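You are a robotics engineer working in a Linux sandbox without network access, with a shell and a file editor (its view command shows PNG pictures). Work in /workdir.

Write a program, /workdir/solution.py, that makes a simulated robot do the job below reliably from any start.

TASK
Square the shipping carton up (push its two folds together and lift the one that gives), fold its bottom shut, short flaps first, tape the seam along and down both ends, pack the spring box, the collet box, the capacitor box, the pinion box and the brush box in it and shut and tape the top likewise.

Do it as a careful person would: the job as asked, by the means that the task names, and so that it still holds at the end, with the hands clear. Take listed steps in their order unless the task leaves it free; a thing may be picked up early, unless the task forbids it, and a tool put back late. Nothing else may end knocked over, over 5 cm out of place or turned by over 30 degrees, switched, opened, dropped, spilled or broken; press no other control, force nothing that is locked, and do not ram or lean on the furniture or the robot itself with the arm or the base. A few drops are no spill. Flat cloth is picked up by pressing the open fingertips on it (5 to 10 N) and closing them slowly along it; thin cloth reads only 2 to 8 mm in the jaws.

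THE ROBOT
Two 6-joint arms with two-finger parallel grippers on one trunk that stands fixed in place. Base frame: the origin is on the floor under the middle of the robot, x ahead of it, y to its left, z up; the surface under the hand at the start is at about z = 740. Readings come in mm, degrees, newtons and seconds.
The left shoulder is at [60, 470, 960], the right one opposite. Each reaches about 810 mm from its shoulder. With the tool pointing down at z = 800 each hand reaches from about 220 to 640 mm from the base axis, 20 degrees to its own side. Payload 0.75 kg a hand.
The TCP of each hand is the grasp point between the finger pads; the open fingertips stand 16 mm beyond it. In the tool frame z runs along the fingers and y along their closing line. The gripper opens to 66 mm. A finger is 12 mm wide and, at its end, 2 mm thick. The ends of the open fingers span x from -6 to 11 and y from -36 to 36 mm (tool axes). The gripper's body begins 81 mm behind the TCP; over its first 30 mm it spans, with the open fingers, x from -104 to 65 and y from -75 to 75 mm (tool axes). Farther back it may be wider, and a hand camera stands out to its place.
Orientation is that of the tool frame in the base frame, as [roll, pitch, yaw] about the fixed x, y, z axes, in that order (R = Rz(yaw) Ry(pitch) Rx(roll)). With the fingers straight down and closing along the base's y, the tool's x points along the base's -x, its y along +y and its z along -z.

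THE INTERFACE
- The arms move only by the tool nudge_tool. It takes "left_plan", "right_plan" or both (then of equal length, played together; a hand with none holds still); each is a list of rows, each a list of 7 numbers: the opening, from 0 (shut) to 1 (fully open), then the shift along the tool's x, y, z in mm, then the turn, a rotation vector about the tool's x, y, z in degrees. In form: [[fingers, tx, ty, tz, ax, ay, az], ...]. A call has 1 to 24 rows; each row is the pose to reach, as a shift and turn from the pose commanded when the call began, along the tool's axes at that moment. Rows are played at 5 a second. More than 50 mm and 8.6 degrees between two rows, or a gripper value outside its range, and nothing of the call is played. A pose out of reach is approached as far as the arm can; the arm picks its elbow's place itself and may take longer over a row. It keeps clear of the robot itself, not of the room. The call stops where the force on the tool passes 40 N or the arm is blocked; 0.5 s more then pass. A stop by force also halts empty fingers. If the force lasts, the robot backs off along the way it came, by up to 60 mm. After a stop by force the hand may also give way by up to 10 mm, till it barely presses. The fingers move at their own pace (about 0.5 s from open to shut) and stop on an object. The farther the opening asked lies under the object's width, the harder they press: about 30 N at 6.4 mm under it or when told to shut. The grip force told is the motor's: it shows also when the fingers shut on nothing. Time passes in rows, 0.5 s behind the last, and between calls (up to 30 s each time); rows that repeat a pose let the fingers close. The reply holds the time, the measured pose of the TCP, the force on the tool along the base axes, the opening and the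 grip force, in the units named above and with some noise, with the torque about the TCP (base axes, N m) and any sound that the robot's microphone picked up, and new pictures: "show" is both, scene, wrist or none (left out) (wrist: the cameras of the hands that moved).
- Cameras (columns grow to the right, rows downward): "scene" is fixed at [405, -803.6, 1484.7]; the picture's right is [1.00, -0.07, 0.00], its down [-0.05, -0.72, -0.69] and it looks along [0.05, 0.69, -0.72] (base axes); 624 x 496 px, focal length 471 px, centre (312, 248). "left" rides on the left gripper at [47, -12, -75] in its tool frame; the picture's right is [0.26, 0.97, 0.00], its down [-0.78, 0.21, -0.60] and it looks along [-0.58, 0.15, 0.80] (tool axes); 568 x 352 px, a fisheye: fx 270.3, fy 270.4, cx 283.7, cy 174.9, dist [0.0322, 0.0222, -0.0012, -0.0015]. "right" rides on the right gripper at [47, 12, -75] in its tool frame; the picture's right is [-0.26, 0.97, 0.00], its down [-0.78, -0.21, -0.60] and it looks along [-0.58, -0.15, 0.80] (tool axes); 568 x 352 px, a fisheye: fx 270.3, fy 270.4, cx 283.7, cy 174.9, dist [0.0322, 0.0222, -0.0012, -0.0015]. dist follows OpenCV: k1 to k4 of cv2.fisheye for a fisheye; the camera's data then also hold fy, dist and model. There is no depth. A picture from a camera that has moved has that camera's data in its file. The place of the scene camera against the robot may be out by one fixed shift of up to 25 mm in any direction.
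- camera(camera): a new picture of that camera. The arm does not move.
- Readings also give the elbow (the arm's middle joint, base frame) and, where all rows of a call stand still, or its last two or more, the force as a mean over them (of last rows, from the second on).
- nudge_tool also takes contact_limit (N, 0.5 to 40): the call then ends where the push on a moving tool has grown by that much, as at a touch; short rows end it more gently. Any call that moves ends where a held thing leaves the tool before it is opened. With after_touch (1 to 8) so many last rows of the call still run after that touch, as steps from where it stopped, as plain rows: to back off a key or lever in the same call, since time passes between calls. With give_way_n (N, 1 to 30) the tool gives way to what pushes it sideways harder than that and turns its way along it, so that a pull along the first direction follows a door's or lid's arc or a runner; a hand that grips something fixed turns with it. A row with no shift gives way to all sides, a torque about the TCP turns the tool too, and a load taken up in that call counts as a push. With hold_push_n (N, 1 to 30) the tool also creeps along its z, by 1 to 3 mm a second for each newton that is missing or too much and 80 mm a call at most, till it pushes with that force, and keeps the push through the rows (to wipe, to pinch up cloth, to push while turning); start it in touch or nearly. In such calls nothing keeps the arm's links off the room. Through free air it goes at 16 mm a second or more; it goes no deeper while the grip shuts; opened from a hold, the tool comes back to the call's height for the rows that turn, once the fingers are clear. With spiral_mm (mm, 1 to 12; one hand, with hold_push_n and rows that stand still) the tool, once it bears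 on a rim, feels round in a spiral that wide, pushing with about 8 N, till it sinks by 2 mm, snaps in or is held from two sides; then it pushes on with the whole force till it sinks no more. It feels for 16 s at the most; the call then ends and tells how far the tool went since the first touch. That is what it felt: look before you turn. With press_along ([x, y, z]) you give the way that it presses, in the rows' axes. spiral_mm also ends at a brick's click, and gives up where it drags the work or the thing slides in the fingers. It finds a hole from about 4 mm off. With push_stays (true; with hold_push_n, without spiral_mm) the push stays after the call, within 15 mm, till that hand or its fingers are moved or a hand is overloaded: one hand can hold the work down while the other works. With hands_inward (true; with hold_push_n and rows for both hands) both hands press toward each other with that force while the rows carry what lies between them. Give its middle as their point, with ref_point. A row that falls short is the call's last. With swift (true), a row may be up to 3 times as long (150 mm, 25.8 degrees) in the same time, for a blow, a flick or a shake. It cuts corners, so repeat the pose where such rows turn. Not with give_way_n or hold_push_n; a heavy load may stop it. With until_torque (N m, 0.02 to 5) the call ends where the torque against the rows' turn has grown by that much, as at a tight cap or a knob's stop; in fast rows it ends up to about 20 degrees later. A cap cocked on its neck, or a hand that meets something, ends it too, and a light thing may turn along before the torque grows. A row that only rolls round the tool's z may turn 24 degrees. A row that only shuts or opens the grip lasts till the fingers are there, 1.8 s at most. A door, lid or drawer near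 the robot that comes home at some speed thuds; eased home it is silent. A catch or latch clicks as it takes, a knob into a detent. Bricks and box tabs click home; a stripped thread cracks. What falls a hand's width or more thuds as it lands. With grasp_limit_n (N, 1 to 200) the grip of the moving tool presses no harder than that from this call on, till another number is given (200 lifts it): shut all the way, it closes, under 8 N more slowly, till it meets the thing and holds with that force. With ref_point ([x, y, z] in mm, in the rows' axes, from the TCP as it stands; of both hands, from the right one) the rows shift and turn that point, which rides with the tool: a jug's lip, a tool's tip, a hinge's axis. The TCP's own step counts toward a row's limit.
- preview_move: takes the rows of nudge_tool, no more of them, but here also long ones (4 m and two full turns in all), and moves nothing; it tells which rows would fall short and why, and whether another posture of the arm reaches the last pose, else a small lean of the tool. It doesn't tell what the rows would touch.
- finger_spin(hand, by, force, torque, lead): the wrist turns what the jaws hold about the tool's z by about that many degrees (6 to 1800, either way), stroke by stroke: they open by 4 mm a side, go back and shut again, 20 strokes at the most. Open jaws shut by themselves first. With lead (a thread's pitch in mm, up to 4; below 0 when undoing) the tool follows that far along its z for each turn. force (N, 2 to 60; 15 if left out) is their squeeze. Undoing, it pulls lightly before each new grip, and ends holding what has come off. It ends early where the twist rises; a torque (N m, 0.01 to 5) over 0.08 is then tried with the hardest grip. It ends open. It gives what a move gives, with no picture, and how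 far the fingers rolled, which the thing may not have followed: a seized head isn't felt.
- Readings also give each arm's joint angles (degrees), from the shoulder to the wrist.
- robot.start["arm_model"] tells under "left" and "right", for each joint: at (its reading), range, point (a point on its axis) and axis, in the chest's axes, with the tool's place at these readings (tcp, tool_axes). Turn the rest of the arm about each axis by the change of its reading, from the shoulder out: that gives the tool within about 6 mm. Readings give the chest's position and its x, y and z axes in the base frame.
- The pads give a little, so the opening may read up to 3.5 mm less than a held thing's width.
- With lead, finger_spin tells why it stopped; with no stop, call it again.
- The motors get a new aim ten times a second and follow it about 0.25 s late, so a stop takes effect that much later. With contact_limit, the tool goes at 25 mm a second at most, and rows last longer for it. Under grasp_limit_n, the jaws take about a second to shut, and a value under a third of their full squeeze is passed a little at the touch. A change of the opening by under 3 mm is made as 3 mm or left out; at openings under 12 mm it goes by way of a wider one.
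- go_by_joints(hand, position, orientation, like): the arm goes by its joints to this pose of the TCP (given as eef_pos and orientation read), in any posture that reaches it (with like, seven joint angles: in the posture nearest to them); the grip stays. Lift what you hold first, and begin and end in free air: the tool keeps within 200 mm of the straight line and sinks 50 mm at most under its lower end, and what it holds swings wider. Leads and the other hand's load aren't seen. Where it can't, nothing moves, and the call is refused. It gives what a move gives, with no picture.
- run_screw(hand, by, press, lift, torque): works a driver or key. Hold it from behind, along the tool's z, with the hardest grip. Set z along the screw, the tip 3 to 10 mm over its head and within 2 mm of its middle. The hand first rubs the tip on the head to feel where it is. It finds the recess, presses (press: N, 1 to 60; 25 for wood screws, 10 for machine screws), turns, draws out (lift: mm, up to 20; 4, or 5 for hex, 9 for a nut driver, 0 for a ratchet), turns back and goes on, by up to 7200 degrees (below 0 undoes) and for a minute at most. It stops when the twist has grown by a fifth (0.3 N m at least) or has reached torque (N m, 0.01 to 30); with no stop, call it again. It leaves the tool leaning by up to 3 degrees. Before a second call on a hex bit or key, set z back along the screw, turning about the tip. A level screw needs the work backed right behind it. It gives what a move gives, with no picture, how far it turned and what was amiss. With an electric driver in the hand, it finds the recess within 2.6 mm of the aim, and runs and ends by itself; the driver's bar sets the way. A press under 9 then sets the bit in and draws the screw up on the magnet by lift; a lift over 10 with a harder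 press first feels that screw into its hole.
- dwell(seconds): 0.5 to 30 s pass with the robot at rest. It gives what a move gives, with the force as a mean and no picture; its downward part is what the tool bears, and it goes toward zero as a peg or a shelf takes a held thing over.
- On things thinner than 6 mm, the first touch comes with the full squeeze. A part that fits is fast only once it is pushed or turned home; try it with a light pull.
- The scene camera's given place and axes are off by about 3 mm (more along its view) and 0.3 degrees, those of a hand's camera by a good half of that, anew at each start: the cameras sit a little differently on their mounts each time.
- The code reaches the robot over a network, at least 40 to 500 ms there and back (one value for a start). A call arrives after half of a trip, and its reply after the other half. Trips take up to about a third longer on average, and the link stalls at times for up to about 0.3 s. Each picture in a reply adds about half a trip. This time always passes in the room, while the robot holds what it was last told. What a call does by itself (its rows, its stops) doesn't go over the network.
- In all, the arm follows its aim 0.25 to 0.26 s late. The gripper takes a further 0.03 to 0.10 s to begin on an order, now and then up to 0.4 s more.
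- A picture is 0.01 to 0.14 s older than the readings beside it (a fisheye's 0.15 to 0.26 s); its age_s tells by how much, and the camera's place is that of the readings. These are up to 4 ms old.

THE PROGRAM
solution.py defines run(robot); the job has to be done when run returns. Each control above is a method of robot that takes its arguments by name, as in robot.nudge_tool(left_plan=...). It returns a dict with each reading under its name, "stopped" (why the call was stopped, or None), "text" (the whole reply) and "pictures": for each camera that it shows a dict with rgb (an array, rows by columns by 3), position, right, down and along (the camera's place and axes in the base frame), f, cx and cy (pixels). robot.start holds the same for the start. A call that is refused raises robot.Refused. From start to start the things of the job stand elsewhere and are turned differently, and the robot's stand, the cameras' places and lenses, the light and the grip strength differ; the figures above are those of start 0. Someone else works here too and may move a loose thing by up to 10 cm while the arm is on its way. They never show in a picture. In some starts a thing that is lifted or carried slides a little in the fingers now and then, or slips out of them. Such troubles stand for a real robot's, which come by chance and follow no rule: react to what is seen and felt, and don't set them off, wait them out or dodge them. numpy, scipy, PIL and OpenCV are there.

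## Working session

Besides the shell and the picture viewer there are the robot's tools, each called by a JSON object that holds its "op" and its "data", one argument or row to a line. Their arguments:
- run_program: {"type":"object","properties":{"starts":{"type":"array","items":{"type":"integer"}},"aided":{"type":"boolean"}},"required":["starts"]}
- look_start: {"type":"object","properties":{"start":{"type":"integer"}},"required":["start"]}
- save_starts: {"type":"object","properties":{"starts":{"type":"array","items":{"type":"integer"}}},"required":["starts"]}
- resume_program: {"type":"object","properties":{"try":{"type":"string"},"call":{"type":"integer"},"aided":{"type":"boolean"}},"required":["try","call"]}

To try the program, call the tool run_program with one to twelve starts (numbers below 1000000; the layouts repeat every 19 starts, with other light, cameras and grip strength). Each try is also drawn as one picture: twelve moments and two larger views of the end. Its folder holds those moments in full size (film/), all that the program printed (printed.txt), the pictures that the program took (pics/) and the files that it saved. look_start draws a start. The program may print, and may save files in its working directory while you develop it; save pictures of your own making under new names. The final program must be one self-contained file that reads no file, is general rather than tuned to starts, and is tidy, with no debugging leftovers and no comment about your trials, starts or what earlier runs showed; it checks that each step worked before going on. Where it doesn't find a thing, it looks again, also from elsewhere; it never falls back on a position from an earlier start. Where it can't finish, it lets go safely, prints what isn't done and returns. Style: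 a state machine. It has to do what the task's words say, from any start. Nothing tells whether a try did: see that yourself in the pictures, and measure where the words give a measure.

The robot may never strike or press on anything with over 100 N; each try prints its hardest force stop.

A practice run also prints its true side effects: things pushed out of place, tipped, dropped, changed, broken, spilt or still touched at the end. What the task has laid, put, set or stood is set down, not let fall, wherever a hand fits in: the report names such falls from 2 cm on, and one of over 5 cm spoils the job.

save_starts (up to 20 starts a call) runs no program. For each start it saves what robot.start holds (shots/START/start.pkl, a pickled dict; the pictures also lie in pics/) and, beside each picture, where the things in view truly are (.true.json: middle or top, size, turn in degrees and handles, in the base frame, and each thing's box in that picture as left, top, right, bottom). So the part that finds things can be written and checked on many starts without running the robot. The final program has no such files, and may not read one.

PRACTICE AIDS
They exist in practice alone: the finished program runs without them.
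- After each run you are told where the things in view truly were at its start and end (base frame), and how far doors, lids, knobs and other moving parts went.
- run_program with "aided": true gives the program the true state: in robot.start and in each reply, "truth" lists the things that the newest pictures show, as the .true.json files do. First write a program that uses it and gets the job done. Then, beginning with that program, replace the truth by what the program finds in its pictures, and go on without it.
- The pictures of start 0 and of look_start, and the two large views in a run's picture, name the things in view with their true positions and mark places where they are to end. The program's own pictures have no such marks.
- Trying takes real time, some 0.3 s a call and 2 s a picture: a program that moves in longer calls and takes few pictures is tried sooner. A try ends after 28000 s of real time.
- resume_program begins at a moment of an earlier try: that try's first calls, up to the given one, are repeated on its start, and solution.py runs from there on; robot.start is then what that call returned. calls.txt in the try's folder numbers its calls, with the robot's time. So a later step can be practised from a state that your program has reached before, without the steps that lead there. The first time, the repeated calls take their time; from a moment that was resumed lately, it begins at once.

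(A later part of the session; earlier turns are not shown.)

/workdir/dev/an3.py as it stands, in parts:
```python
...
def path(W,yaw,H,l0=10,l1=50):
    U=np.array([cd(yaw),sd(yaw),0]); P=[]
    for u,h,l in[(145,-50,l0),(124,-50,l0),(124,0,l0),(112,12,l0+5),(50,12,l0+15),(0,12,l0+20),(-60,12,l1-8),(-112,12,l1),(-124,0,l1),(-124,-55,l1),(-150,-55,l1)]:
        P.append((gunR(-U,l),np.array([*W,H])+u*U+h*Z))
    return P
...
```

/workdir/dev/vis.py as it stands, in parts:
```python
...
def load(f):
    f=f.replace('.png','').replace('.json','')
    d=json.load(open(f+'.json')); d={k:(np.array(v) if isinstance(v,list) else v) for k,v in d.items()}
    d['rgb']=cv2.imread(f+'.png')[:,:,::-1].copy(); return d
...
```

```bash
cd /workdir; cat src/20_arms.py
```

```text
# ---------------------------------------------------------------- the arms

Goal = namedtuple("Goal", "pose grip push", defaults=(None, NO_PUSH))
Block = namedtuple("Block", "pose half")


class Arm:
    """Kinematics and state of one arm, with a model of its soft, sticky joints."""

    UPPER, FORE, HAND, TIP, CRANK = 305.94, 300.0, 216.0, 16.0, 11.31
    LOW = np.array([-173, -102, 6, -173, -103, -173.0])
    HIGH = np.array([173, 68, 175, 173, 124, 173.0])
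    STRETCH = 601.0
    STIFFNESS = np.radians([85, 265, 227, 48, 70, 25])
    FRICTION = np.array([0.30, 0.42, 0.45, 0.2, 0.17, 0.33])
    SAG = np.array([0, 0.19, 0.14, 1.4, 0.65, 0])
    HAND_BALLS = np.array([[0, 30, -12, 12], [0, -30, -12, 12], [0, 35, -55, 22], [0, -35, -55, 22],
                           [0, 45, -115, 32], [0, -45, -115, 32], [0, 0, -150, 45], [42, 0, -112, 26],
                           [-75, 0, -135, 33], [0, 0, -216, 50]], float)

    def __init__(self, name, reply):
        self.name = name
        side = 1 if name == "left" else -1
        self.shoulder = np.array([60.0, 470.0 * side, 960.0])
        self.signs = np.array([-side, 1, 1, -side, 1, -side], float)
        self.read(reply)
        self.grip = 1.0
        self.load = None
        self.cargo = np.zeros((0, 4))
        self.rest()

    def read(self, reply):
        tool = Rotation.from_euler("xyz", reply[self.name + "_orientation"], degrees=True).as_matrix()
        self.pose = Pose(np.array(reply[self.name + "_eef_pos"], float), tool).back(-self.TIP)
        self.joints = np.delete(np.array(reply[self.name + "_joint angles"], float), 2)
        self.opening = reply[self.name + "_opening"]

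    def rest(self):
        """Takes the measured pose for the commanded one, as the robot does after a stop."""
        self.sent, self.aim, self.push = self.pose, self.joints.copy(), NO_PUSH
        self.drift, self.trim, self.synced = np.zeros(6), np.zeros(6), False

    @property
    def target(self):
        return self.forward(self.aim)

    def chain(self, joints):
        """The hand's pose, and a point and the direction of every joint's axis."""
        q = joints * self.signs
        waist = turn(Z, q[0])
        elbow = self.shoulder + waist @ turn(Y, q[1] + self.CRANK) @ Z * self.UPPER
        fore = waist @ turn(Y, q[1] + q[2] - 90)
        wrist = elbow + fore[:, 0] * self.FORE
        twisted = fore @ turn(X, q[3])
        bent = twisted @ turn(Y, q[4])
        hand = Pose(wrist + bent[:, 0] * self.HAND, bent @ turn(X, q[5]) @ turn(Y, 90))
        points = np.array([self.shoulder, self.shoulder, elbow, wrist, wrist, wrist])
        ways = np.array([Z, waist[:, 1], waist[:, 1], fore[:, 0], twisted[:, 1], bent[:, 0]])
        return hand, points, ways * self.signs[:, None]

    def forward(self, joints):
        return self.chain(joints)[0]

    def stretch(self, pose):
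        return norm(pose.back(self.HAND).p - self.shoulder)

    def postures(self, pose):
        """Both sets of joint angles that give a pose, whatever the joints' ranges."""
        wrist = pose.back(self.HAND).p - self.shoulder
        span = min(norm(wrist), self.UPPER + self.FORE - 0.5)
        rise = np.degrees(np.arccos((self.UPPER ** 2 + span ** 2 - self.FORE ** 2) / (2 * self.UPPER * span)))
        knee = np.degrees(np.arccos((self.UPPER ** 2 + self.FORE ** 2 - span ** 2) / (2 * self.UPPER * self.FORE)))
        arm = [azimuth(wrist), azimuth([wrist[2], norm(wrist[:2])]) - rise - self.CRANK, 180 - knee + self.CRANK]
        m = (turn(Z, arm[0]) @ turn(Y, arm[1] + arm[2] - 90)).T @ pose.R @ turn(Y, -90)
        twist, roll = azimuth([-m[2, 0], m[1, 0]]), azimuth([m[0, 2], m[0, 1]])
        bend = np.degrees(np.arccos(np.clip(m[0, 0], -1, 1)))
        return [np.array(arm + wrist_joints) * self.signs
                for wrist_joints in ([twist, bend, roll], [wrap(twist + 180), -bend, wrap(roll + 180)])]

    def margin(self, joints):
        return float(min((joints - self.LOW).min(), (self.HIGH - joints).min()))

    def within_reach(self, pose):
        """The pose, leant toward the shoulder as far as the arm's length demands."""
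        axis = np.cross(pose.R[:, 2], pose.p - self.shoulder)
        for lean in range(70):
            leant = pose.turned(unit(axis), lean) if lean else pose
            if self.stretch(leant) <= self.STRETCH:
                return leant
        raise Unreachable(f"the {self.name} arm is too short")

    def solve(self, pose, near=None):
        """Joint angles for a pose: those nearest to `near`, or those with the wrist bent forward."""
        options = self.postures(self.within_reach(pose))
        joints = options[0] if near is None else min(options, key=lambda q: np.abs(q - near).sum())
        if self.margin(joints) < 0:
            raise Unreachable(f"the {self.name} arm's joints end before {np.round(joints)}")
        return joints

    def torques(self, joints, place, force):
        """Joint torques (N m) that a force at a place makes."""
        _, points, ways = self.chain(joints)
        return np.einsum("ij,ij->i", np.cross(place - points, force), ways) / 1000

    def command(self, joints, push):
        """The pose to command so that the arm comes to these joint angles and pushes with this force."""
        hand, points, ways = self.chain(joints)
        weights = [((points[2] + points[3]) / 2, 8.8, 3), (hand.back(156).p, 7.8, 6), ((points[1] + points[2]) / 2, 7.8, 2)]
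        gravity = sum(self.torques(joints, place, -weight * Z) * (np.arange(6) < count) for place, weight, count in weights)
        effort = self.torques(joints, hand.p, push)
        if self.load is not None:
            effort = effort + self.torques(joints, hand.at(self.load[1]), self.load[0] * Z)
        return self.forward(joints - self.SAG * gravity + effort / self.STIFFNESS + self.FRICTION * self.drift + self.trim)

    def balls(self, joints):
        """Spheres (x, y, z, radius) that enclose the forearm, the hand and what it holds."""
        hand, points, _ = self.chain(joints)
        local = np.vstack([self.HAND_BALLS, self.cargo])
        forearm = [[*(points[2] + share * (points[3] - points[2])), 48] for share in (0, 0.25, 0.5, 0.75)]
        return np.vstack([np.column_stack([hand.at(local[:, :3]), local[:, 3]]), forearm])


class Rig:
    """Moves both arms."""

    READY = np.array([5, -25, 105, 0, 85, 0.0])

    def __init__(self, robot):
        self.robot = robot
        self.left, self.right = self.arms = Arm("left", robot.start), Arm("right", robot.start)
        self.obstacles = lambda: []

    def call(self, control, **arguments):
        reply = getattr(self.robot, control)(**arguments)
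        if "left_eef_pos" in reply:
            for arm in self.arms:
                arm.read(reply)
        return reply

    def wait(self, seconds):
        self.call("dwell", seconds=seconds)

    def play(self, tracks, **options):
        """Runs tracks {arm: [(joints, grip, push), ...]} of equal length."""
        rows = {arm: [] for arm in tracks}
        for knots in zip(*tracks.values()):
            steps = {}
            for arm, (joints, grip, push) in zip(tracks, knots):
                arm.drift = np.clip(arm.drift + (joints - arm.aim) / 0.2, -1, 1)
                arm.aim, arm.grip, arm.push = joints, grip, push
                steps[arm] = (rows[arm][-1][0] if rows[arm] else arm.sent), arm.command(joints, push)
            parts = max(int(max(norm(a.back(Arm.TIP).p - b.back(Arm.TIP).p) / 46, a.angle_to(b) / 8.3)) + 1
                        for a, b in steps.values())
            for arm, (a, b) in steps.items():
                rows[arm] += [(a.toward(b, (i + 1) / parts), arm.grip) for i in range(parts)]
        count = len(next(iter(rows.values())))
        chunk = -(-count // -(-count // 24))
        for first in range(0, count, chunk):
            plans = {}
            for arm in tracks:
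                origin = arm.sent.back(Arm.TIP)
                part = rows[arm][first:first + chunk]
                plans[arm.name + "_plan"] = [[float(v) for v in (grip, *origin.local(pose.back(Arm.TIP).p),
                                                                 *to_vector(origin.R.T @ pose.R))] for pose, grip in part]
                arm.sent = part[-1][0]
            reply = self.call("nudge_tool", **plans, **options)
            if reply["stopped"] or "would meet" in reply["text"]:
                for arm in tracks:
                    arm.rest()
                raise Blocked(reply["stopped"] or "the arms would meet")
            if "out of reach" in reply["text"]:
                for arm in tracks:
                    arm.synced = False

    def move(self, ways, step=25.0, sweep=6.0, **options):
        """Takes hands along straight lines through {arm: goal or goals}, `step` mm and `sweep` degrees a row."""
        ways = {arm: [g if isinstance(g, Goal) else Goal(g) for g in (way if isinstance(way, list) else [way])]
                for arm, way in ways.items()}
        legs = max(len(way) for way in ways.values())
        last = {arm: Goal(arm.target, arm.grip, arm.push) for arm in ways}
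        tracks = {arm: [] for arm in ways}
        for leg in range(legs):
            goals = {arm: way[min(leg, len(way) - 1)] for arm, way in ways.items()}
            goals = {arm: Goal(arm.within_reach(g.pose), last[arm].grip if g.grip is None else g.grip, g.push)
                     for arm, g in goals.items()}
            count = max(int(max(norm(g.pose.p - last[arm].pose.p) / step, g.pose.angle_to(last[arm].pose) / sweep,
                                norm(g.push - last[arm].push) / 4)) + 1 for arm, g in goals.items())
            shares = list(np.arange(1, count + 1) / count)
            if leg == legs - 1:
                shares[-1:] = [1 - 0.4 / count, 1 - 0.1 / count, 1]
            for arm, goal in goals.items():
                for share in shares:
                    near = tracks[arm][-1][0] if tracks[arm] else arm.aim
                    joints = arm.solve(last[arm].pose.toward(goal.pose, share), near)
                    if np.abs(joints - near).max() > 100:
                        raise Unreachable(f"the {arm.name} wrist would have to flip")
                    tracks[arm].append((joints, goal.grip, last[arm].push + share * (goal.push - last[arm].push)))
            last = goals
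        self.play(tracks, **options)

    def jaws(self, grips, rows=4, **options):
        self.play({arm: [(arm.aim, grip, arm.push)] * rows for arm, grip in grips.items()}, **options)

    def settle(self, arms, tolerance=2.0, rounds=3):
        """Makes up for what the joints' friction has left of the way; for hands in free air."""
        for _ in range(rounds):
            astray = [arm for arm in arms if norm(arm.pose.p - arm.target.p) > tolerance]
            if not astray:
                return
            for arm in astray:
                levers = np.array([arm.torques(arm.aim, arm.pose.p, force)[:3] for force in np.eye(3)]) * np.radians(1000)
                error = np.r_[np.linalg.solve(levers.T @ levers + 0.3 * np.eye(3), levers.T @ (arm.target.p - arm.pose.p)), 0, 0, 0]
                error[np.abs(error) < 0.05] = 0
                onward = error * arm.drift > 0.5 * np.abs(error)
                arm.trim = np.clip(arm.trim + np.where(onward, error, 0.3 * error), -1.5, 1.5)
                arm.drift = np.where(error != 0, np.sign(error), arm.drift)
            self.play({arm: [(arm.aim, arm.grip, arm.push)] * 2 for arm in astray})

    def sync(self, arm, joints):
        """Goes to nearby joint angles by an absolute order, after which the commanded pose is known again."""
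        arm.drift, arm.trim = np.sign(joints - arm.aim), np.zeros(6)
        pose = arm.command(joints, NO_PUSH)
        try:
            reply = self.call("go_by_joints", hand=arm.name, position=pose.back(Arm.TIP).p.tolist(),
                              orientation=Rotation.from_matrix(pose.R).as_euler("xyz", degrees=True).tolist(),
                              like=np.insert(joints, 2, 0).tolist())
        except self.robot.Refused:
            return
        if reply["stopped"]:
            arm.rest()
            raise Blocked(reply["stopped"])
        arm.sent, arm.aim, arm.push, arm.synced = pose, joints, NO_PUSH, True

    def clearance(self, arm, joints, blocks):
        """How far the arm keeps from the table, the blocks and the other arm."""
        balls = arm.balls(joints)
        other = self.arms[arm is self.left]
        theirs = other.balls(other.aim)
        gaps = [balls[:, 2] - TABLE - 45 - balls[:, 3],
                (np.linalg.norm(balls[:, None, :3] - theirs[:, :3], axis=2) - theirs[:, 3]).min(1) - balls[:, 3]]
        for block in blocks:
            outside = np.abs(block.pose.local(balls[:, :3])) - block.half
            gaps.append(np.linalg.norm(np.maximum(outside, 0), axis=1) + np.minimum(outside.max(1), 0) - balls[:, 3])
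        return min(gap.min() for gap in gaps)

    def route(self, arm, joints):
        """Joint angles to pass on the way to `joints` so as to keep clear of everything."""
        def raised(q, height):
            pose = arm.forward(q) + height * Z
            try:
                return [arm.solve(pose, q)] if height else []
            except Unreachable:
                return []

        def worst(stops):
            samples = [a + (b - a) * share for a, b in zip(stops, stops[1:])
                       for share in np.linspace(0, 1, int(np.abs(b - a).max() / 6) + 2)]
            return min(self.clearance(arm, q, blocks) for q in samples)

        blocks = self.obstacles()
        enough = min(20, worst([arm.aim] * 2) - 3, worst([joints] * 2) - 3)
        best, best_gap = None, -np.inf
        for middle, height in itertools.product(([], [self.READY]), (0, 60, 130, 220)):
            stops = [arm.aim] + raised(arm.aim, height) + middle + raised(joints, height) + [joints]
            gap = worst(stops)
            if gap > best_gap:
                best, best_gap = stops, gap
            if gap >= enough:
                break
        return best

    def travel(self, arm, goal, grip=None, near=None, pace=7.0):
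        """Takes a hand through free air to a pose or to joint angles."""
        joints = arm.solve(goal, near) if isinstance(goal, Pose) else goal
        stops = self.route(arm, joints)
        arm.trim = np.zeros(6)
        for a, b in zip(stops, stops[1:]):
            if a[4] * b[4] < 0:
                self.sync(arm, b)
                continue
            count = int(1.5 * (np.abs(b - a) * [1.8, 1.8, 1.6, 0.8, 1, 0.7]).max() / pace) + 2
            shares = (1 - cos(np.arange(1, count + 1) * 180 / count)) / 2
            self.play({arm: [(a + (b - a) * share, arm.grip if grip is None else grip, NO_PUSH) for share in shares]})
        if not arm.synced or np.abs(arm.joints - joints).max() > 8:
            self.sync(arm, joints)
        if np.abs(arm.joints - joints).max() > 8:
            raise Blocked(f"the {arm.name} arm did not get there")
```

```bash
cd /workdir; cat dev/lib.py; cat solution.py
```

```text
import numpy as np, pickle, os
from scipy.spatial.transform import Rotation as Rot, Slerp
np.set_printoptions(suppress=True, precision=1, linewidth=200)
Z=np.array([0,0,1.0])
def rpy(o): return Rot.from_euler('xyz', o, degrees=True).as_matrix()
def to_rpy(R): return [float(v) for v in Rot.from_matrix(R).as_euler('xyz',degrees=True)]
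def rv(v): return Rot.from_rotvec(v,degrees=True).as_matrix()
def to_rv(R): return Rot.from_matrix(R).as_rotvec(degrees=True)
def unit(v): v=np.asarray(v,float); return v/np.linalg.norm(v)
def frame(z, y):
    z=unit(z); y=np.asarray(y,float); y=unit(y-z*(y@z)); return np.c_[np.cross(y,z),y,z]
def framex(z, x):
    z=unit(z); x=np.asarray(x,float); x=unit(x-z*(x@z)); return np.c_[x,np.cross(z,x),z]
def sd(a): return np.sin(np.radians(a))
def cd(a): return np.cos(np.radians(a))
def Rx(a): c,s=cd(a),sd(a); return np.array([[1,0,0],[0,c,-s],[0,s,c]])
def Ry(a): c,s=cd(a),sd(a); return np.array([[c,0,s],[0,1,0],[-s,0,c]])
def Rz(a): c,s=cd(a),sd(a); return np.array([[c,-s,0],[s,c,0],[0,0,1]])
UP,FORE,HAND,OFF=305.94,300.0,200.0,11.31
SH={'left':np.array([60,470,960.]),'right':np.array([60,-470,960.])}
SG={'left':np.array([-1,1,1,-1,1,-1]),'right':np.ones(6)}
LO=np.array([-175,-104,2,-175,-105,-175.]); HI=np.array([175,70,178,175,126,175.])
T6=Ry(90)
def q6(j): return np.array([j[0],j[1],j[3],j[4],j[5],j[6]],float)
def q7(q): return [float(v) for v in (q[0],q[1],0,q[2],q[3],q[4],q[5])]
def fk(n,q,full=False):
    q=np.asarray(q)*SG[n]
    R1=Rz(q[0]); R2=R1@Ry(q[1]); e=SH[n]+R2@Ry(OFF)@[0,0,UP]
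    R3=R2@Ry(q[2]-90); w=e+R3@[FORE,0,0]
    R4=R3@Rx(q[3]); R5=R4@Ry(q[4]); R6=R5@Rx(q[5])
    p=w+R6@[HAND,0,0]
    if full: return p,R6@T6,[SH[n],SH[n],e,w,w,w],[s*a for s,a in zip(SG[n],[Z,R1[:,1],R1[:,1],R3[:,0],R4[:,1],R5[:,0]])]
    return p,R6@T6
def ik(n,p,R,near=None):
    w=np.asarray(p)-HAND*R[:,2]-SH[n]
    d=np.linalg.norm(w)
    if d>UP+FORE-0.5: return None
    q1=np.degrees(np.arctan2(w[1],w[0])); r=np.hypot(w[0],w[1])
    a=np.degrees(np.arccos((UP*UP+d*d-FORE*FORE)/(2*UP*d))); b=np.degrees(np.arccos((UP*UP+FORE*FORE-d*d)/(2*UP*FORE)))
    q2=np.degrees(np.arctan2(r,w[2]))-a-OFF; q3=180-b+OFF
    M=(Rz(q1)@Ry(q2+q3-90)).T@R@T6.T
    q5=np.degrees(np.arccos(np.clip(M[0,0],-1,1))); q4=np.degrees(np.arctan2(M[1,0],-M[2,0])); q6_=np.degrees(np.arctan2(M[0,1],M[0,2]))
    wr=lambda a:(a+180)%360-180
    c=[np.array([q1,q2,q3,q4,q5,q6_])*SG[n],np.array([q1,q2,q3,wr(q4+180),-q5,wr(q6_+180)])*SG[n]]
    if near is None: return c[0]
    return min(c,key=lambda q:np.abs(q-near).sum())
def fit(n,p,R,lim=598):
    """leans the tool toward the shoulder till the wrist is within reach"""
    p=np.asarray(p,float); ax=np.cross(R[:,2],unit(p-SH[n]))
    for a in range(60):
        R2=rv(unit(ax)*a)@R if a else R
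        if np.linalg.norm(p-HAND*R2[:,2]-SH[n])<=lim: return R2
    return R
def inlim(q): return q is not None and np.all(q>=LO) and np.all(q<=HI)

class Bot:
    def __init__(s,robot,state=None):
        s.r=robot; s.rep=robot.start; s.log=[]; s.ncall=0; s.truth={}
        s.cmd={n:[np.array(robot.start[n+'_eef_pos']),rpy(robot.start[n+'_orientation']),1.0] for n in SH}
        if state:
            f,k=state
            lg=pickle.load(open(f'/workdir/runs/{f}/log.pkl','rb'))
            s.log=[e for e in lg if e['n']<=k]; s.cmd=s.log[-1]['cmd']; s.ncall=k
            s.cmd={n:list(v) for n,v in s.cmd.items()}
            for e in s.log:
                for t in e['rep'].get('truth',[]): s.truth[t['name']]=t
        for t in robot.start.get('truth',[]): s.truth[t['name']]=t
    def took(s,rep,kind=''):
        s.ncall+=1
        if 'left_eef_pos' in rep: s.rep=rep
        for t in rep.get('truth',[]): s.truth[t['name']]=t
        r={k:v for k,v in rep.items() if k!='pictures'}
        s.log.append(dict(n=s.ncall,kind=kind,cmd={n:list(v) for n,v in s.cmd.items()},rep=r))
        pickle.dump(s.log,open('log.pkl','wb'))
        return rep
    def pose(s,n): return np.array(s.rep[n+'_eef_pos']),rpy(s.rep[n+'_orientation'])
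    def q(s,n): return q6(s.rep[n+'_joint angles'])
    def report(s,n):
        p,R=s.pose(n); c=s.cmd[n]
        extra=[l for l in s.rep['text'].split('\n') if not l.startswith(('left_','right_','chest','clock')) and 'joints allow' not in l]
        print(f"#{s.ncall} t={s.rep['clock']} {n[0]} at {p} d={p-c[0]} r={to_rv(R@c[1].T)} F={np.array(s.rep[n+'_force'])} op={s.rep[n+'_opening']} {(s.rep['stopped'] or ' '.join(extra))[:110]}")
    def joint(s,n,p,R,like=None):
        kw={} if like is None else {'like':q7(like)}
        rep=s.r.go_by_joints(hand=n,position=[float(v) for v in p],orientation=to_rpy(R),**kw)
        s.cmd[n][:2]=[np.array(p,float),R]; s.took(rep,'joint'); s.report(n); return rep
    def go(s,step=40,ang=8,quiet=False,**kw):
        """left=/right=: list of waypoints (p,R[,g]); equal number for both"""
        way={n:kw.pop(n) for n in SH if n in kw}
        for n in way:
            if not isinstance(way[n],list): way[n]=[way[n]]
        K=max(len(w) for w in way.values())
        for n in way: way[n]=way[n]+[way[n][-1]]*(K-len(way[n]))
        cur={n:list(s.cmd[n]) for n in way}; rows={n:[] for n in way}
        for k in range(K):
            tg={}
            m=1
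            for n in way:
                w=way[n][k]; p=cur[n][0] if w[0] is None else np.array(w[0],float); R=cur[n][1] if w[1] is None else w[1]; g=w[2] if len(w)>2 else cur[n][2]
                R=fit(n,p,R,602); tg[n]=[p,R,g]
                m=max(m,np.ceil(np.linalg.norm(p-cur[n][0])/step-1e-6),np.ceil(np.linalg.norm(to_rv(cur[n][1].T@R))/ang-1e-6))
            for n in way:
                d=to_rv(cur[n][1].T@tg[n][1])
                for i in range(1,int(m)+1):
                    rows[n].append([cur[n][0]+(tg[n][0]-cur[n][0])*i/m,cur[n][1]@rv(d*i/m),tg[n][2]])
                cur[n]=tg[n]
        N=len(next(iter(rows.values()))); show=kw.pop('show',None)
        for n in way:
            q=s.q(n)
            for p,R,g in rows[n]:
                q2=ik(n,p,R,q)
                if not inlim(q2): raise RuntimeError(f'out of reach {n} {p} {q2}')
                q=q2
        for a in range(0,N,24):
            plan={}
            for n in way:
                p0,R0,_=s.cmd[n]
                plan[n+'_plan']=[[float(v) for v in (g,*(R0.T@(p-p0)),*to_rv(R0.T@R))] for p,R,g in rows[n][a:a+24]]
            if a+24>=N and show: plan['show']=show
            rep=s.r.nudge_tool(**plan,**kw)
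            for n in way: s.cmd[n]=list(rows[n][a:a+24][-1])
            s.took(rep,'nudge')
            if 'out of reach' in rep['text'] or 'would meet' in rep['text']: print('!!',notes(rep))
            if rep['stopped']:
                for n in way: s.cmd[n][:2]=s.pose(n)
                break
        if not quiet or rep['stopped']:
            for n in way: s.report(n)
        return rep
    def settle(s,tol=2.0,n_it=3,**tg):
        """integral correction of position toward targets {hand:(p,R)}"""
        for it in range(n_it):
            way={}
            for n,(p,R) in tg.items():
                a,A=s.pose(n)
                if np.linalg.norm(p-a)>tol: way[n]=(s.cmd[n][0]+(p-a),None)
            if not way: break
            s.go(quiet=True,**way)
        for n,(p,R) in tg.items(): print('   settled',n,s.pose(n)[0]-p,'#',s.ncall)
    def look(s,cam='scene'):
        rep=s.r.camera(camera=cam); s.took(rep,'cam'); return rep
    def dwell(s,t): return s.took(s.r.dwell(seconds=t),'dwell')
    def state(s,rep=None,gun=False):
        rep=rep or s.look()
        out=f"#{s.ncall} "; J={}
        for t in rep['truth']:
            n=t['name']
            if n=='shipping carton': out+="C%d,%d,%d"%tuple(t['centre'])+f" y{t['yaw']:.0f} t{t['tilt']} "
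            elif 'now' in t: J[''.join(w[0] for w in n.split()[2:]).upper()]=t['now']
            elif 'tape' in n and gun: out+=str(t)
        g=lambda *k:'/'.join(f"{J[a]:.0f}" if a in J else '-' for a in k)
        print(out+'w'+g('LW')+' sB'+g('LBF','RBF')+' lB'+g('FBF','BBF')+' sT'+g('LTF','RTF')+' lT'+g('FTF','BTF'))

KP=np.array([85,265,227,48,70,25])*np.pi/180   # N m / deg
SAG=np.array([0,-0.55,-0.6,0,0.1,0]); FRIC=np.array([0.33,0.38,0.5,0.4,0.25,0.35])
def jac(n,q,tip=0):
    p,R,P,A=fk(n,q,True); p=p+tip*R[:,2]
    return np.array([np.r_[np.cross(a,(p-o)/1000),a] for o,a in zip(P,A)]).T
def loaded(b,n,p,R,F,tip=14,g=None):
    """command that makes the hand at (p,R) push with F"""
    R=fit(n,p,R); q=ik(n,p,R,b.q(n)); dq=jac(n,q,tip)[:3].T@np.asarray(F,float)/KP
    r=fk(n,q+dq+SAG)
    return r if g is None else (*r,g)
def push(b,n,tip=14):
    p,R=b.pose(n); q=ik(n,p,R,b.q(n)); qc=ik(n,b.cmd[n][0],b.cmd[n][1],q)
    if qc is None or q is None: return np.zeros(3)
    w=1/(FRIC*KP)
    return np.linalg.lstsq(jac(n,q,tip)[:3].T*w[:,None],(qc-q-SAG)*KP*w,rcond=None)[0]

def rel(b,**kw):
    """rows given as base-frame shifts from the present command: hand=[(g,dp),...]"""
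    plan={}
    for n in SH:
        if n in kw:
            R=b.cmd[n][1]; plan[n+'_plan']=[[float(v) for v in (g,*(R.T@np.asarray(d,float)),0,0,0)] for g,d in kw.pop(n)]
    rep=b.r.nudge_tool(**plan,**kw); b.took(rep,'rel')
    return rep
def notes(rep): return ' | '.join(l for l in rep['text'].split('\n') if not l.startswith(('left_','right_','chest','clock')) and 'joints allow' not in l)
def touch(b,hands,drop=12):
    """lower until the tips rest on the table; returns"""
    b.go(quiet=True,step=4,**{n:(b.cmd[n][0]-drop*Z,None) for n in hands})

def place(b,tol=0.8,n_it=5,verbose=True,**tg):
    """joint-space correction with the friction dead band jumped"""
    for it in range(n_it):
        way={}
        for n,t in tg.items():
            p,R=t[:2]; a,A=b.pose(n)
            if np.linalg.norm(p-a)<=tol: continue
            q=ik(n,a,A,b.q(n)); qd=ik(n,p,R,q); qc=ik(n,*b.cmd[n][:2],q)
            e=qd-q; lead=qc-q-SAG
            # wrist joints: only fix large errors, and let the first three joints make up for the rest
            move=np.abs(e)>np.array([0,0,0,1.0,1.0,1.5]); J=jac(n,q)[:3]*1000*np.pi/180
            e[3:]*=move[3:]
            e[:3]=np.linalg.solve(J[:,:3],p-a-J[:,3:]@e[3:])
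            move[:3]=np.abs(e[:3])>0.03
            s=np.sign(e); new=np.where(s*lead>0.6*FRIC,lead,s*0.8*FRIC)
            qn=np.where(move,q+e+SAG+new,qc)
            way[n]=fk(n,qn)
        if not way: break
        b.go(quiet=True,**way)
    if verbose: print('   placed',*[f"{n} {b.pose(n)[0]-t[0]}" for n,t in tg.items()],'#',b.ncall,'it',it)
def find_table(b,n,drop=30,step=3):
    z=b.pose(n)[0][2]; out=[]
    for i in range(int(drop/step)):
        b.go(quiet=True,**{n:(b.cmd[n][0]-step*Z,None)})
        z2=b.pose(n)[0][2]; out.append(round(z2,1))
        if len(out)>3 and out[-3]-out[-1]<0.4*step: break
    print('   z',out)
    return out[-1]

def touch_down(b,hands,step=2.5,maxn=16):
    """lower until each hand stalls; returns reading heights"""
    hist={n:[b.pose(n)[0][2]] for n in hands}; todo=list(hands)
    for i in range(maxn):
        b.go(quiet=True,**{n:(b.cmd[n][0]-step*Z,None) for n in todo})
        for n in list(todo):
            h=hist[n]; h.append(round(b.pose(n)[0][2],1))
            if h[0]-h[-1]>5 and h[-2]-h[-1]<0.35*step: todo.remove(n)
        if not todo: break
    print('   z',{n:np.array(h) for n,h in hist.items()},'#',b.ncall)
    return {n:h[-1] for n,h in hist.items()}

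def tru(b,*keys):
    for k,t in b.truth.items():
        if any(x in k for x in keys): print('   ',{a:v for a,v in t.items() if a not in('box','size','moves','shut_open')})

ROLLER=np.array([141.5,-50.5,0])
def gunpose(t):
    """gun axes from truth (centre, handle, yaw, tilt): ambiguous in general, good for small roll"""
    gx=np.array([cd(t['yaw'])*cd(t['tilt']),sd(t['yaw'])*cd(t['tilt']),-sd(t['tilt'])]); gy=np.array([-sd(t['yaw']),cd(t['yaw']),0])
    return np.array(t['centre']),np.c_[gx,gy,np.cross(gx,gy)]
def gunR(M,lean):
    """gun axes: travelling along M, handle leaning forward by lean from the vertical"""
    gx=-Z*cd(lean)-M*sd(lean); gy=Z*sd(lean)-M*cd(lean); return np.c_[gx,gy,np.cross(gx,gy)]

CAMP={'left':np.array([47,-12,-75.]),'right':np.array([47,12,-75.])}
def aim(n,at,frm,up=Z,near=None,tiltup=22):
    """tool pose that puts the hand camera at frm, seeing `at` above the fingertips"""
    d=unit(np.asarray(at,float)-frm); u=unit(up-d*(up@d)); a=36-tiltup
    z=d*cd(a)+u*sd(a); R=framex(z,u)
    return np.asarray(frm)-R@CAMP[n],R

def standing(b):
    """centre on the table, axis toward the far end, axis to the left, from the truth"""
    T=b.truth; g=lambda n:np.array(T['shipping carton'+n]['centre'])
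    c=g(''); yaw=T['shipping carton']['yaw']
    W=(c+g(' back wall'))/2; W[2]=740
    U=Rz(yaw)[:,0]; U=U if U[0]>0 else -U
    return W,U,np.cross(Z,U)
def ld(b,n,p,R,g=None,F=(0,0,0)):
    """p = fingertip place"""
    return loaded(b,n,np.asarray(p)-16*R[:,2],R,F,g=g)
def tip(b,n): p,R=b.pose(n); return p+16*R[:,2]

def servo(b,path,R,g,n_per=1,gain=0.6,fmax=25,tol=6,extra=4,off=None,verbose=False,state=False):
    """path: list of {hand: tip place}; integrates the tip error into an offset"""
    off=off or {n:np.zeros(3) for n in path[0]}
    for i,T in enumerate(path):
        for it in range(extra):
            b.go(quiet=True,step=6,**{n:ld(b,n,T[n]+off[n],R[n],g) for n in T})
            e={n:T[n]-tip(b,n) for n in T}
            for n in T:
                F=push(b,n); d=gain*e[n]
                if np.linalg.norm(F)>fmax and d@F>0: d=d-unit(F)*(d@unit(F))
                off[n]=off[n]+d
            if max(np.linalg.norm(v) for v in e.values())<tol: break
        if verbose:
            print(i,it,*[f"{(-e[n]).round().astype(int)} F{push(b,n).round().astype(int)}" for n in T],end=' ')
            b.state() if state else print()
    return off

def roller(b):
    t=b.truth['red tape gun']; G=np.array(t['centre']); h=np.array(t['handles'][0])
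    return t

def jmove(b,quiet=True,**tg):
    """joint-space interpolation as rows; tg hand=(p,R,g)"""
    way={}; N=1; Q={}
    for n,t in tg.items():
        q0=ik(n,*b.cmd[n][:2],b.q(n)); q1=ik(n,t[0],t[1],q0 if len(t)<4 else t[3]); assert inlim(q1),(n,q1)
        Q[n]=(q0,q1); N=max(N,int(np.abs(q1-q0).max()/4)+1)
    for n,(q0,q1) in Q.items(): way[n]=[(*fk(n,q0+(q1-q0)*i/N),tg[n][2]) for i in range(1,N+1)]
    return b.go(quiet=quiet,step=48,ang=8.5,**way)
def pinchR(U,side,s,bend,lam):
    """side=+1: flap on the +L side; s=+1: the hand leans over the +U end"""
    L=np.cross(Z,U); rad=Z*cd(bend)-side*L*sd(bend)
    z=-(rad*cd(lam)+s*U*sd(lam)); x=-rad*sd(lam)+s*U*cd(lam)
    return framex(z,x),rad
def pinchT(W,U,H,side,s,bend,lam,r,u):
    R,rad=pinchR(U,side,s,bend,lam)
    return W+H*Z+side*77*np.cross(Z,U)+s*u*U+r*rad,R
def axes(b):
    W,U,L=standing(b)
    if U[1]>0: U=-U
    return W,U,np.cross(Z,U)
def shut(b,*hands): b.go(quiet=True,**{n:[(None,None,0.3),(None,None,0.15),(None,None,0),(None,None,0),(None,None,0)] for n in hands})
import sys; sys.path.insert(0,'/workdir/dev')
from lib import *
def run(robot):
    b=Bot(robot); rng=np.random.default_rng(1)
    home={'left':np.array([10,5,85,0,70,0.]),'right':np.array([10,5,85,0,70,0.])}
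    for i in range(45):
        tg={}
        for n in SH:
            while True:
                q=home[n]+rng.uniform(-1,1,6)*[25,35,45,70,45,80]
                p,R=fk(n,q)
                if p[2]>1000 and p[0]<520 and p[0]>200 and abs(p[1])>190 and p[1]*SH[n][1]>0 and q[4]>25: break
            tg[n]=(p,R,1,q)
        jmove(b,**tg)
        if i%3==0: b.dwell(2)
```

```bash
cd /workdir; ls runs | tail -20; ls runs/060_start18 runs/060_start18/film; cat runs/060_start18/printed.txt | tail -30; python -c "
import json
t=json.load(open('shots/18/pics/000_scene.true.json')) if __import__('os').path.exists('shots/18/pics/000_scene.true.json') else None
for x in t['things']: print(x)
"; ls shots/18 shots/18/pics
```

```text
044_start18
045_start18
046_start18
047_start18
048_start18
049_start18
050_start18
051_start18
052_start18
053_start18
054_start18
055_start18
056_start18
057_start18
058_start18
059_start18
060_start18
061_start26
061_start3
061_start49
runs/060_start18:
calls.txt
film
film.png
log.pkl
pics
printed.txt
solution.py

runs/060_start18/film:
00_275s.png
01_318s.png
02_340s.png
03_344s.png
04_349s.png
05_354s.png
06_356s.png
07_359s.png
08_363s.png
09_368s.png
10_377s.png
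11_382s.png
   placed left [-1.6 -1.2 -0.3] right [ 0.3  1.  -1.2] # 220 it 2
#221 C366,-158,864 y-79 t90 w89 sB84/85 lB-1/-2 sT0/-0 lT-/-
#223 C367,-158,864 y-78 t90 w88 sB84/85 lB-2/-1 sT0/-0 lT-/-
15 (array([2., 1., 2.]), 2.7) (array([ 1.,  1., -0.]), 2.7) #225 C369,-154,864 y-79 t90 w88 sB84/85 lB9/11 sT0/-0 lT-/-
30 (array([3., 0., 3.]), 3.2) (array([ 1.,  2., -0.]), 3.5) #227 C370,-155,864 y-79 t90 w89 sB84/85 lB21/23 sT0/-0 lT-/-
45 (array([5., 1., 5.]), 3.2) (array([-0.,  5., -0.]), 3.5) #229 C371,-155,864 y-79 t90 w90 sB86/86 lB36/38 sT0/-0 lT-/-
55 (array([5., 1., 6.]), 3.2) (array([-2.,  5., -1.]), 3.5) #231 C371,-155,864 y-79 t90 w89 sB87/87 lB46/49 sT0/-0 lT-/-
62 (array([5., 1., 6.]), 3.0) (array([-2.,  4., -1.]), 3.5) #233 C372,-155,864 y-79 t90 w88 sB92/88 lB53/56 sT0/-0 lT-/-
68 (array([5., 0., 7.]), 3.0) (array([-2.,  5., -1.]), 3.2) #235 C372,-156,864 y-78 t90 w89 sB134/98 lB56/62 sT0/-0 lT-/-
0 (array([ 3.,  1., -2.]), 3.0) (array([ -5.,   5., -12.]), 3.2) #237 C368,-156,868 y-79 t91 w89 sB112/96 lB56/61 sT0/-0 lT-/-
0.25 (array([ 3.,  1., -5.]), 3.0) (array([-5.,  3., -8.]), 3.2) #239 C376,-171,868 y-69 t90 w89 sB106/96 lB57/60 sT0/-0 lT-/-
0.5 (array([ 3.,  1., -4.]), 3.0) (array([-5.,  4., -7.]), 3.2) #241 C385,-183,868 y-59 t90 w88 sB106/97 lB57/60 sT0/-0 lT-/-
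0.75 (array([ 3., -1., -5.]), 3.0) (array([-4.,  2., -8.]), 3.2) #243 C395,-196,868 y-49 t90 w88 sB106/97 lB57/60 sT0/-0 lT-/-
1 (array([ 3.,  0., -4.]), 3.0) (array([-3.,  2., -7.]), 3.2) #245 C406,-206,868 y-40 t90 w88 sB106/97 lB57/60 sT0/-0 lT-/-
#248 C407,-206,867 y-40 t90 w88 sB125/97 lB57/61 sT0/-0 lT-/-
#250 C406,-207,864 y-41 t90 w88 sB88/88 lB40/42 sT0/-0 lT-/-
#253 C385,-187,864 y-50 t90 w88 sB88/88 lB32/34 sT0/-0 lT-/-
253 (array([ 446., -140.,  740.]), array([ 0.6, -0.8,  0. ]), array([ 0.8,  0.6, -0. ]))
{'name': 'shipping carton', 'centre': [463.0, -45.0, 742.0], 'size': [220.0, 96.0, 4.0], 'yaw': -90.0, 'tilt': 0, 'foot_top_z': [740.0, 743.0]}
{'name': 'spring box', 'centre': [440.0, 269.0, 753.0], 'size': [60.0, 40.0, 26.0], 'yaw': -82.0, 'tilt': 0, 'foot_top_z': [740.0, 766.0], 'box': [272, 181, 298, 209]}
{'name': 'shipping carton inside', 'top': [421.0, -45.0, 818.0], 'size': [208.0, 138.0], 'yaw': -90.0}
{'name': 'collet box', 'centre': [370.0, 283.0, 755.0], 'size': [70.0, 42.0, 30.0], 'yaw': -106.0, 'tilt': 0, 'foot_top_z': [740.0, 770.0], 'box': [240, 179, 265, 209]}
{'name': 'capacitor box', 'centre': [462.0, 148.0, 756.0], 'size': [66.0, 46.0, 32.0], 'yaw': -169.0, 'tilt': 0, 'foot_top_z': [740.0, 772.0], 'box': [285, 211, 324, 244]}
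{'name': 'pinion box', 'centre': [515.0, 281.0, 758.0], 'size': [50.0, 50.0, 36.0], 'yaw': -7.0, 'tilt': 0, 'foot_top_z': [740.0, 776.0], 'box': [306, 172, 331, 200]}
{'name': 'brush box', 'centre': [593.0, 277.0, 752.0], 'size': [56.0, 36.0, 24.0], 'yaw': 98.0, 'tilt': 0, 'foot_top_z': [740.0, 764.0], 'box': [341, 173, 366, 198]}
{'name': 'shipping carton front bottom flap', 'centre': [377.0, -44.0, 742.0], 'handles': [[347.0, -9.0, 742.0]], 'moves': 'turns', 'axis': [0.01, 1.0, 0.0], 'pivot': [415.0, -45.0, 742.0], 'now': 0.0, 'shut_open': [90.0, 0.0], 'box': [247, 269, 299, 327]}
{'name': 'shipping carton back bottom flap', 'centre': [376.0, -194.0, 751.0], 'handles': [[346.0, -230.0, 751.0]], 'moves': 'turns', 'axis': [-0.01, -1.0, 0.0], 'pivot': [414.0, -195.0, 751.0], 'now': 0.0, 'shut_open': [90.0, 0.0], 'box': [254, 321, 325, 452]}
{'name': 'shipping carton left bottom flap', 'centre': [381.0, -9.0, 748.0], 'handles': [[351.0, -33.0, 749.0]], 'moves': 'turns', 'axis': [-0.01, -1.0, 0.03], 'pivot': [419.0, -10.0, 748.0], 'now': 0.0, 'shut_open': [90.0, 0.0], 'box': [249, 262, 302, 326]}
{'name': 'shipping carton right bottom flap', 'centre': [380.0, -229.0, 744.0], 'handles': [[350.0, -205.0, 744.0]], 'moves': 'turns', 'axis': [0.01, 1.0, -0.03], 'pivot': [418.0, -230.0, 744.0], 'now': -0.0, 'shut_open': [90.0, 0.0], 'box': [272, 443, 324, 454]}
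{'name': 'shipping carton left wall', 'centre': [463.0, -10.0, 748.0], 'moves': 'turns', 'axis': [-1.0, 0.01, 0.0], 'pivot': [463.0, -85.0, 749.0], 'now': 2.0, 'shut_open': [90.0, 0.0], 'box': [289, 255, 355, 319]}
{'name': 'shipping carton back wall', 'centre': [462.0, -195.0, 751.0], 'moves': 'turns', 'axis': [-1.0, 0.01, 0.0], 'pivot': [462.0, -305.0, 749.0], 'now': 178.0, 'shut_open': [90.0, 0.0], 'box': [299, 312, 396, 446]}
{'name': 'shipping carton right wall', 'centre': [462.0, -230.0, 744.0], 'moves': 'turns', 'axis': [-1.0, 0.01, 0.0], 'pivot': [463.0, -155.0, 743.0], 'now': 2.0, 'shut_open': [90.0, 0.0], 'box': [327, 434, 393, 447]}
{'name': 'shipping carton front top flap', 'centre': [550.0, -45.0, 742.0], 'handles': [[579.0, -46.0, 742.0]], 'moves': 'turns', 'axis': [-0.01, -1.0, 0.0], 'pivot': [511.0, -45.0, 742.0], 'now': 0.0, 'shut_open': [90.0, 0.0], 'box': [358, 253, 399, 313]}
{'name': 'shipping carton left top flap', 'centre': [546.0, -10.0, 748.0], 'handles': [[576.0, -10.0, 748.0]], 'moves': 'turns', 'axis': [0.01, 1.0, -0.03], 'pivot': [508.0, -10.0, 748.0], 'now': 0.0, 'shut_open': [90.0, 0.0], 'box': [336, 252, 398, 312]}
shots/18:
pics
start.pkl

shots/18/pics:
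000_left.json
000_left.png
000_left.true.json
000_right.json
000_right.png
000_right.true.json
000_scene.json
000_scene.png
000_scene.true.json
```

View /workdir/start0/pics/000_scene.png

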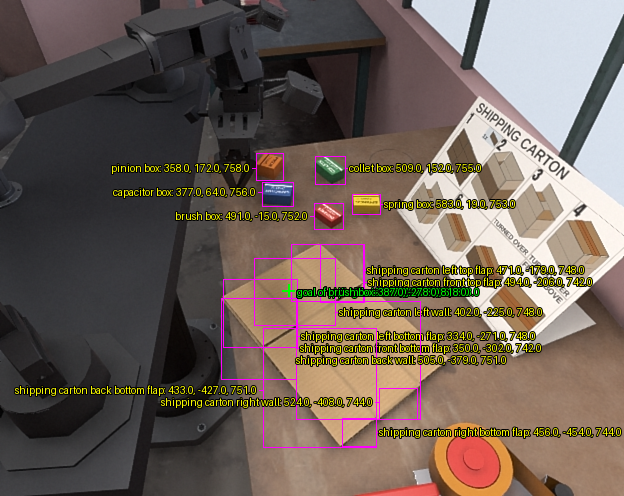

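```bash
cd /workdir; for r in 016 024 025 026 027 029 030; do echo "=== $r"; tail -n +3 runs/${r}_start*/solution.py; done
```

```text
=== 016
def run(robot):
    b=Bot(robot)
    C=np.array([463,-45,740.]); X=np.array([0,-1.,0]); Y=np.cross(Z,X)
    P=lambda x,y,z: C+x*X+y*Y+z*Z
    t=30
    RL=framex(-Z*cd(t)+X*sd(t),-Y); RR=framex(-Z*cd(t)-X*sd(t),-Y)
    ol,orr=3,14
    def tcp(p,R,op):
        y=R[:,1]*np.sign(R[2,1]); return p-16*R[:,2]-(op/2+2)*y
    b.joint('left',tcp(P(-118,0,90),RL,ol),RL)
    b.joint('right',tcp(P(268,0,90),RR,orr),RR)
    b.go(left=(tcp(P(-118,0,50),RL,ol),RL,ol/66),right=(tcp(P(268,0,50),RR,orr),RR,orr/66),quiet=True)
    place(b,left=(tcp(P(-117,0,25),RL,ol),RL),right=(tcp(P(267,0,30),RR,orr),RR),n_it=3)
    touch_down(b,['left','right'])
    b.report('left'); b.report('right')
    b.look('left'); b.look('right'); b.state()
    pl,_=b.pose('left'); pr,_=b.pose('right')
    for F,h in ((2,0),(4,0),(6,0),(6,10),(6,22),(9,25),(12,25),(15,25),(18,25),(20,25)):
        b.go(quiet=True,step=8,left=loaded(b,'left',pl,RL,F*0.8*X-6*Z),right=loaded(b,'right',pr+h*Z-10*X,RR,-F*X+(2*Z if h else -1*Z)))
        print('  F',F,h,b.pose('left')[0]-pl,b.pose('right')[0]-pr,push(b,'right'),end=' ')
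        b.state()
    b.look('left'); b.look('right')
=== 024
def run(robot):
    b=Bot(robot,('016_start18',42))
    C=np.array([463,-37,740.]); X=np.array([0,-1.,0]); Y=np.cross(Z,X)
    P=lambda x,y,z: C+x*X+y*Y+z*Z
    t=30
    RL=framex(-Z*cd(t)+X*sd(t),-Y); RR=framex(-Z*cd(t)-X*sd(t),-Y)
    pl,_=b.pose('left'); pr,_=b.pose('right')
    arc=lambda a,r=150: P(110+r*cd(a),0,3.5+r*sd(a))
    off=pr-arc(10.4)
    b.go(quiet=True,step=8,left=loaded(b,'left',pl,RL,4*X-6*Z),right=[loaded(b,'right',arc(a)+off,RR,-F*X+3*Z) for a,F in ((20,11),(30,8),(45,5),(60,3))]); b.state(); b.look('right')
    R2=framex(-Z*cd(40)-X*sd(40),-Y)
    # corner between the fingertips
    fork=lambda a,r=150: arc(a,r)+3.5*(X+Z)-2*R2[:,2]
    print(b.pose('right')[0]-fork(60))
    b.go(quiet=True,step=8,right=loaded(b,'right',fork(70),R2,-2*X+0*Z,g=36/66)); b.state(); b.look('right')
    b.go(quiet=True,step=8,right=loaded(b,'right',fork(80),R2,-2*X-4*Z)); b.state(); print(b.pose('right')[0]-fork(80))
    b.go(quiet=True,step=20,left=[(pl-30*X+15*Z,RL),(pl-130*X+130*Z,RL)]); b.state()
    for a in (90,105,120,135):
        b.go(quiet=True,step=8,right=loaded(b,'right',fork(a),R2,-2*X-6*Z)); print(a,b.pose('right')[0]-fork(a),end=''); b.state()
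    b.look('right')
    for a,r in ((120,152),(105,156),(90,160),(80,170),(70,200)):
        b.go(quiet=True,step=8,right=loaded(b,'right',fork(a,r),R2,3*Z)); b.state()
    b.dwell(10); b.state()
=== 025
def run(robot):
    b=Bot(robot,('024_start18',44))
    C=np.array([463,-37,740.]); X=np.array([0,-1.,0]); Y=np.cross(Z,X)
    P=lambda x,y,z: C+x*X+y*Y+z*Z
    pl,_=b.pose('left'); pr,_=b.pose('right')
    RL=framex(-Z*cd(45)+X*sd(45),-Y); RR=framex(-Z*cd(30)-X*sd(30),-Y)
    arc=lambda a,r=150: P(110+r*cd(a),0,3.5+r*sd(a))
    off=np.array([-2.8,-13.9,8.5])
    def to(*A,r=140): b.go(quiet=True,step=12,right=[loaded(b,'right',arc(a,r)+off,RR,-2*X+2*Z) for a in A]); b.state()
    to(45,30,r=140); to(20,12,r=143)
    to(30,45,60,75,86); b.dwell(30); b.state()
    to(75,60,45); to(30,20); 
    to(45,60,75,86); b.dwell(30); b.dwell(30); b.dwell(30); b.dwell(30); b.state()
    to(75,60,45); to(30,20); b.dwell(30); b.state()
=== 026
def run(robot):
    b=Bot(robot,('025_start18',48))
    C=np.array([467,-36,740.]); X=np.array([0,-1.,0]); Y=np.cross(Z,X)
    P=lambda x,y,z: C+x*X+y*Y+z*Z
    pl,_=b.pose('left'); pr,_=b.pose('right')
    RR=framex(-Z*cd(30)-X*sd(30),-Y)
    arc=lambda a,r=150: P(110+r*cd(a),0,3.5+r*sd(a))
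    off=np.array([-2.8,-13.9,8.5])
    def to(*A,r=140,F=2): b.go(quiet=True,step=12,right=[loaded(b,'right',arc(a,r)+off,RR,-F*X+2*Z) for a in A]); b.state()
    to(24)
    b.go(quiet=True,left=(pl-20*X+80*Z,None)); b.state()
    RL=framex(-Z*cd(48)+unit(Y+0.3*X)*sd(48),-Y)
    tip=lambda p: p-16*RL[:,2]
    print(ik('left',tip(P(0,-112,4)),RL))
    b.go(quiet=True,left=[(tip(P(-100,-160,120)),RL,0),(tip(P(0,-160,50)),RL),(tip(P(0,-140,30)),RL)])
    place(b,left=(tip(P(0,-108,16)),RL),n_it=3)
    b.go(quiet=True,left=loaded(b,'left',tip(P(0,-108,0)),RL,-12*Z)); b.report('left'); b.state(); b.look('left')
    to(35,50,65,80); to(92); to(80,60,45); to(30,20); b.look('right')
    to(35,50,65,80,95,110); to(100,80,60,45); to(30,20)
    to(35,50,65,80,95,110,125); b.look('right'); to(140); to(120,100,80); to(60); to(45); to(30,20)
=== 027
def run(robot):
    b=Bot(robot,('026_start18',58))
    C=np.array([466,-19,740.]); X=Rz(-92)[:,0]; Y=np.cross(Z,X)
    P=lambda x,y,z: C+x*X+y*Y+z*Z
    RR=framex(-Z*cd(45)-X*sd(45),-Y)
    arc=lambda a,r=150: P(110+r*cd(a),0,3.5+r*sd(a))
    def to(*A,r=128,F=2): b.go(quiet=True,step=15,right=[loaded(b,'right',arc(a,r)-16*RR[:,2],RR,-F*X+2*Z) for a in A]); b.state()
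    b.go(quiet=True,right=[(P(310,0,70),RR,0),(P(280,0,45),RR,0)])
    to(12,20,35,50,65,80); to(95); to(80,60,45); to(30,20,12)
    to(20,35,50,65,80,95,110); to(100,80,60,45); to(30,20)
    to(35,50,65,80,95,110,125); b.look('right'); to(140); to(120,100,80); to(60); to(45); to(30,20)
=== 029
def run(robot):
    b=Bot(robot,('027_start18',86))
    C=np.array([466,-19,740.]); X=Rz(-92)[:,0]; Y=np.cross(Z,X)
    P=lambda x,y,z: C+x*X+y*Y+z*Z
    pl,RL=b.pose('left')
    b.go(quiet=True,right=(P(330,0,150),None))
    b.go(quiet=True,step=5,left=(pl-10*Y+4*Z,None)); b.state()
    b.go(quiet=True,step=10,left=(pl-50*Y+30*Z,None)); b.state()
    b.go(quiet=True,step=20,left=(pl-90*Y+130*Z,None)); b.state()
    b.dwell(20); b.state()
=== 030
def run(robot):
    b=Bot(robot,('029_start18',95))
    C=np.array([467,-13,740.]); X=Rz(-90)[:,0]; Y=np.cross(Z,X)
    P=lambda x,y,z: C+x*X+y*Y+z*Z
    b.joint('left',[300,330,1050],framex(-Z,[-1,0,0]),like=[20,10,80,0,90,20])
    R0=frame(Y,-Z)
    b.go(quiet=True,right=(np.array([330,-330,1020]),None,0.6))
    b.joint('right',P(20,-175,200),R0,like=[85,40,97,-94,87,52])
    b.go(quiet=True,right=loaded(b,'right',P(20,-170,154),R0,[0,0,0]))
    place(b,tol=2,right=(P(20,-160,154),R0))
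    b.look('right')
    b.go(step=20,right=(b.cmd['right'][0]+114*Y,None))
    place(b,tol=2,right=(P(20,-46,154),R0))
    b.state()
    b.go(right=[(None,None,0.3),(None,None,0.15),(None,None,0),(None,None,0),(None,None,0)])
    b.state()
    b.go(step=15,right=(b.cmd['right'][0]+80*Z-30*Y,None)); b.state()
    R1=rv(-X*90)@R0
    b.go(step=15,ang=5,right=([430,-120,1010],R1)); b.state()
    b.go(step=15,ang=5,right=([398,-158,980],Rz(-115)@R1)); b.state()
    b.go(step=10,right=([398,-158,935],None)); b.state()
    touch_down(b,['right'],step=4); b.state()
    b.go(right=[(None,None,0.3),(None,None,0.4),(None,None,0.4)]); b.state()
    b.go(step=15,right=(b.cmd['right'][0]+130*Z,None)); b.state()
```

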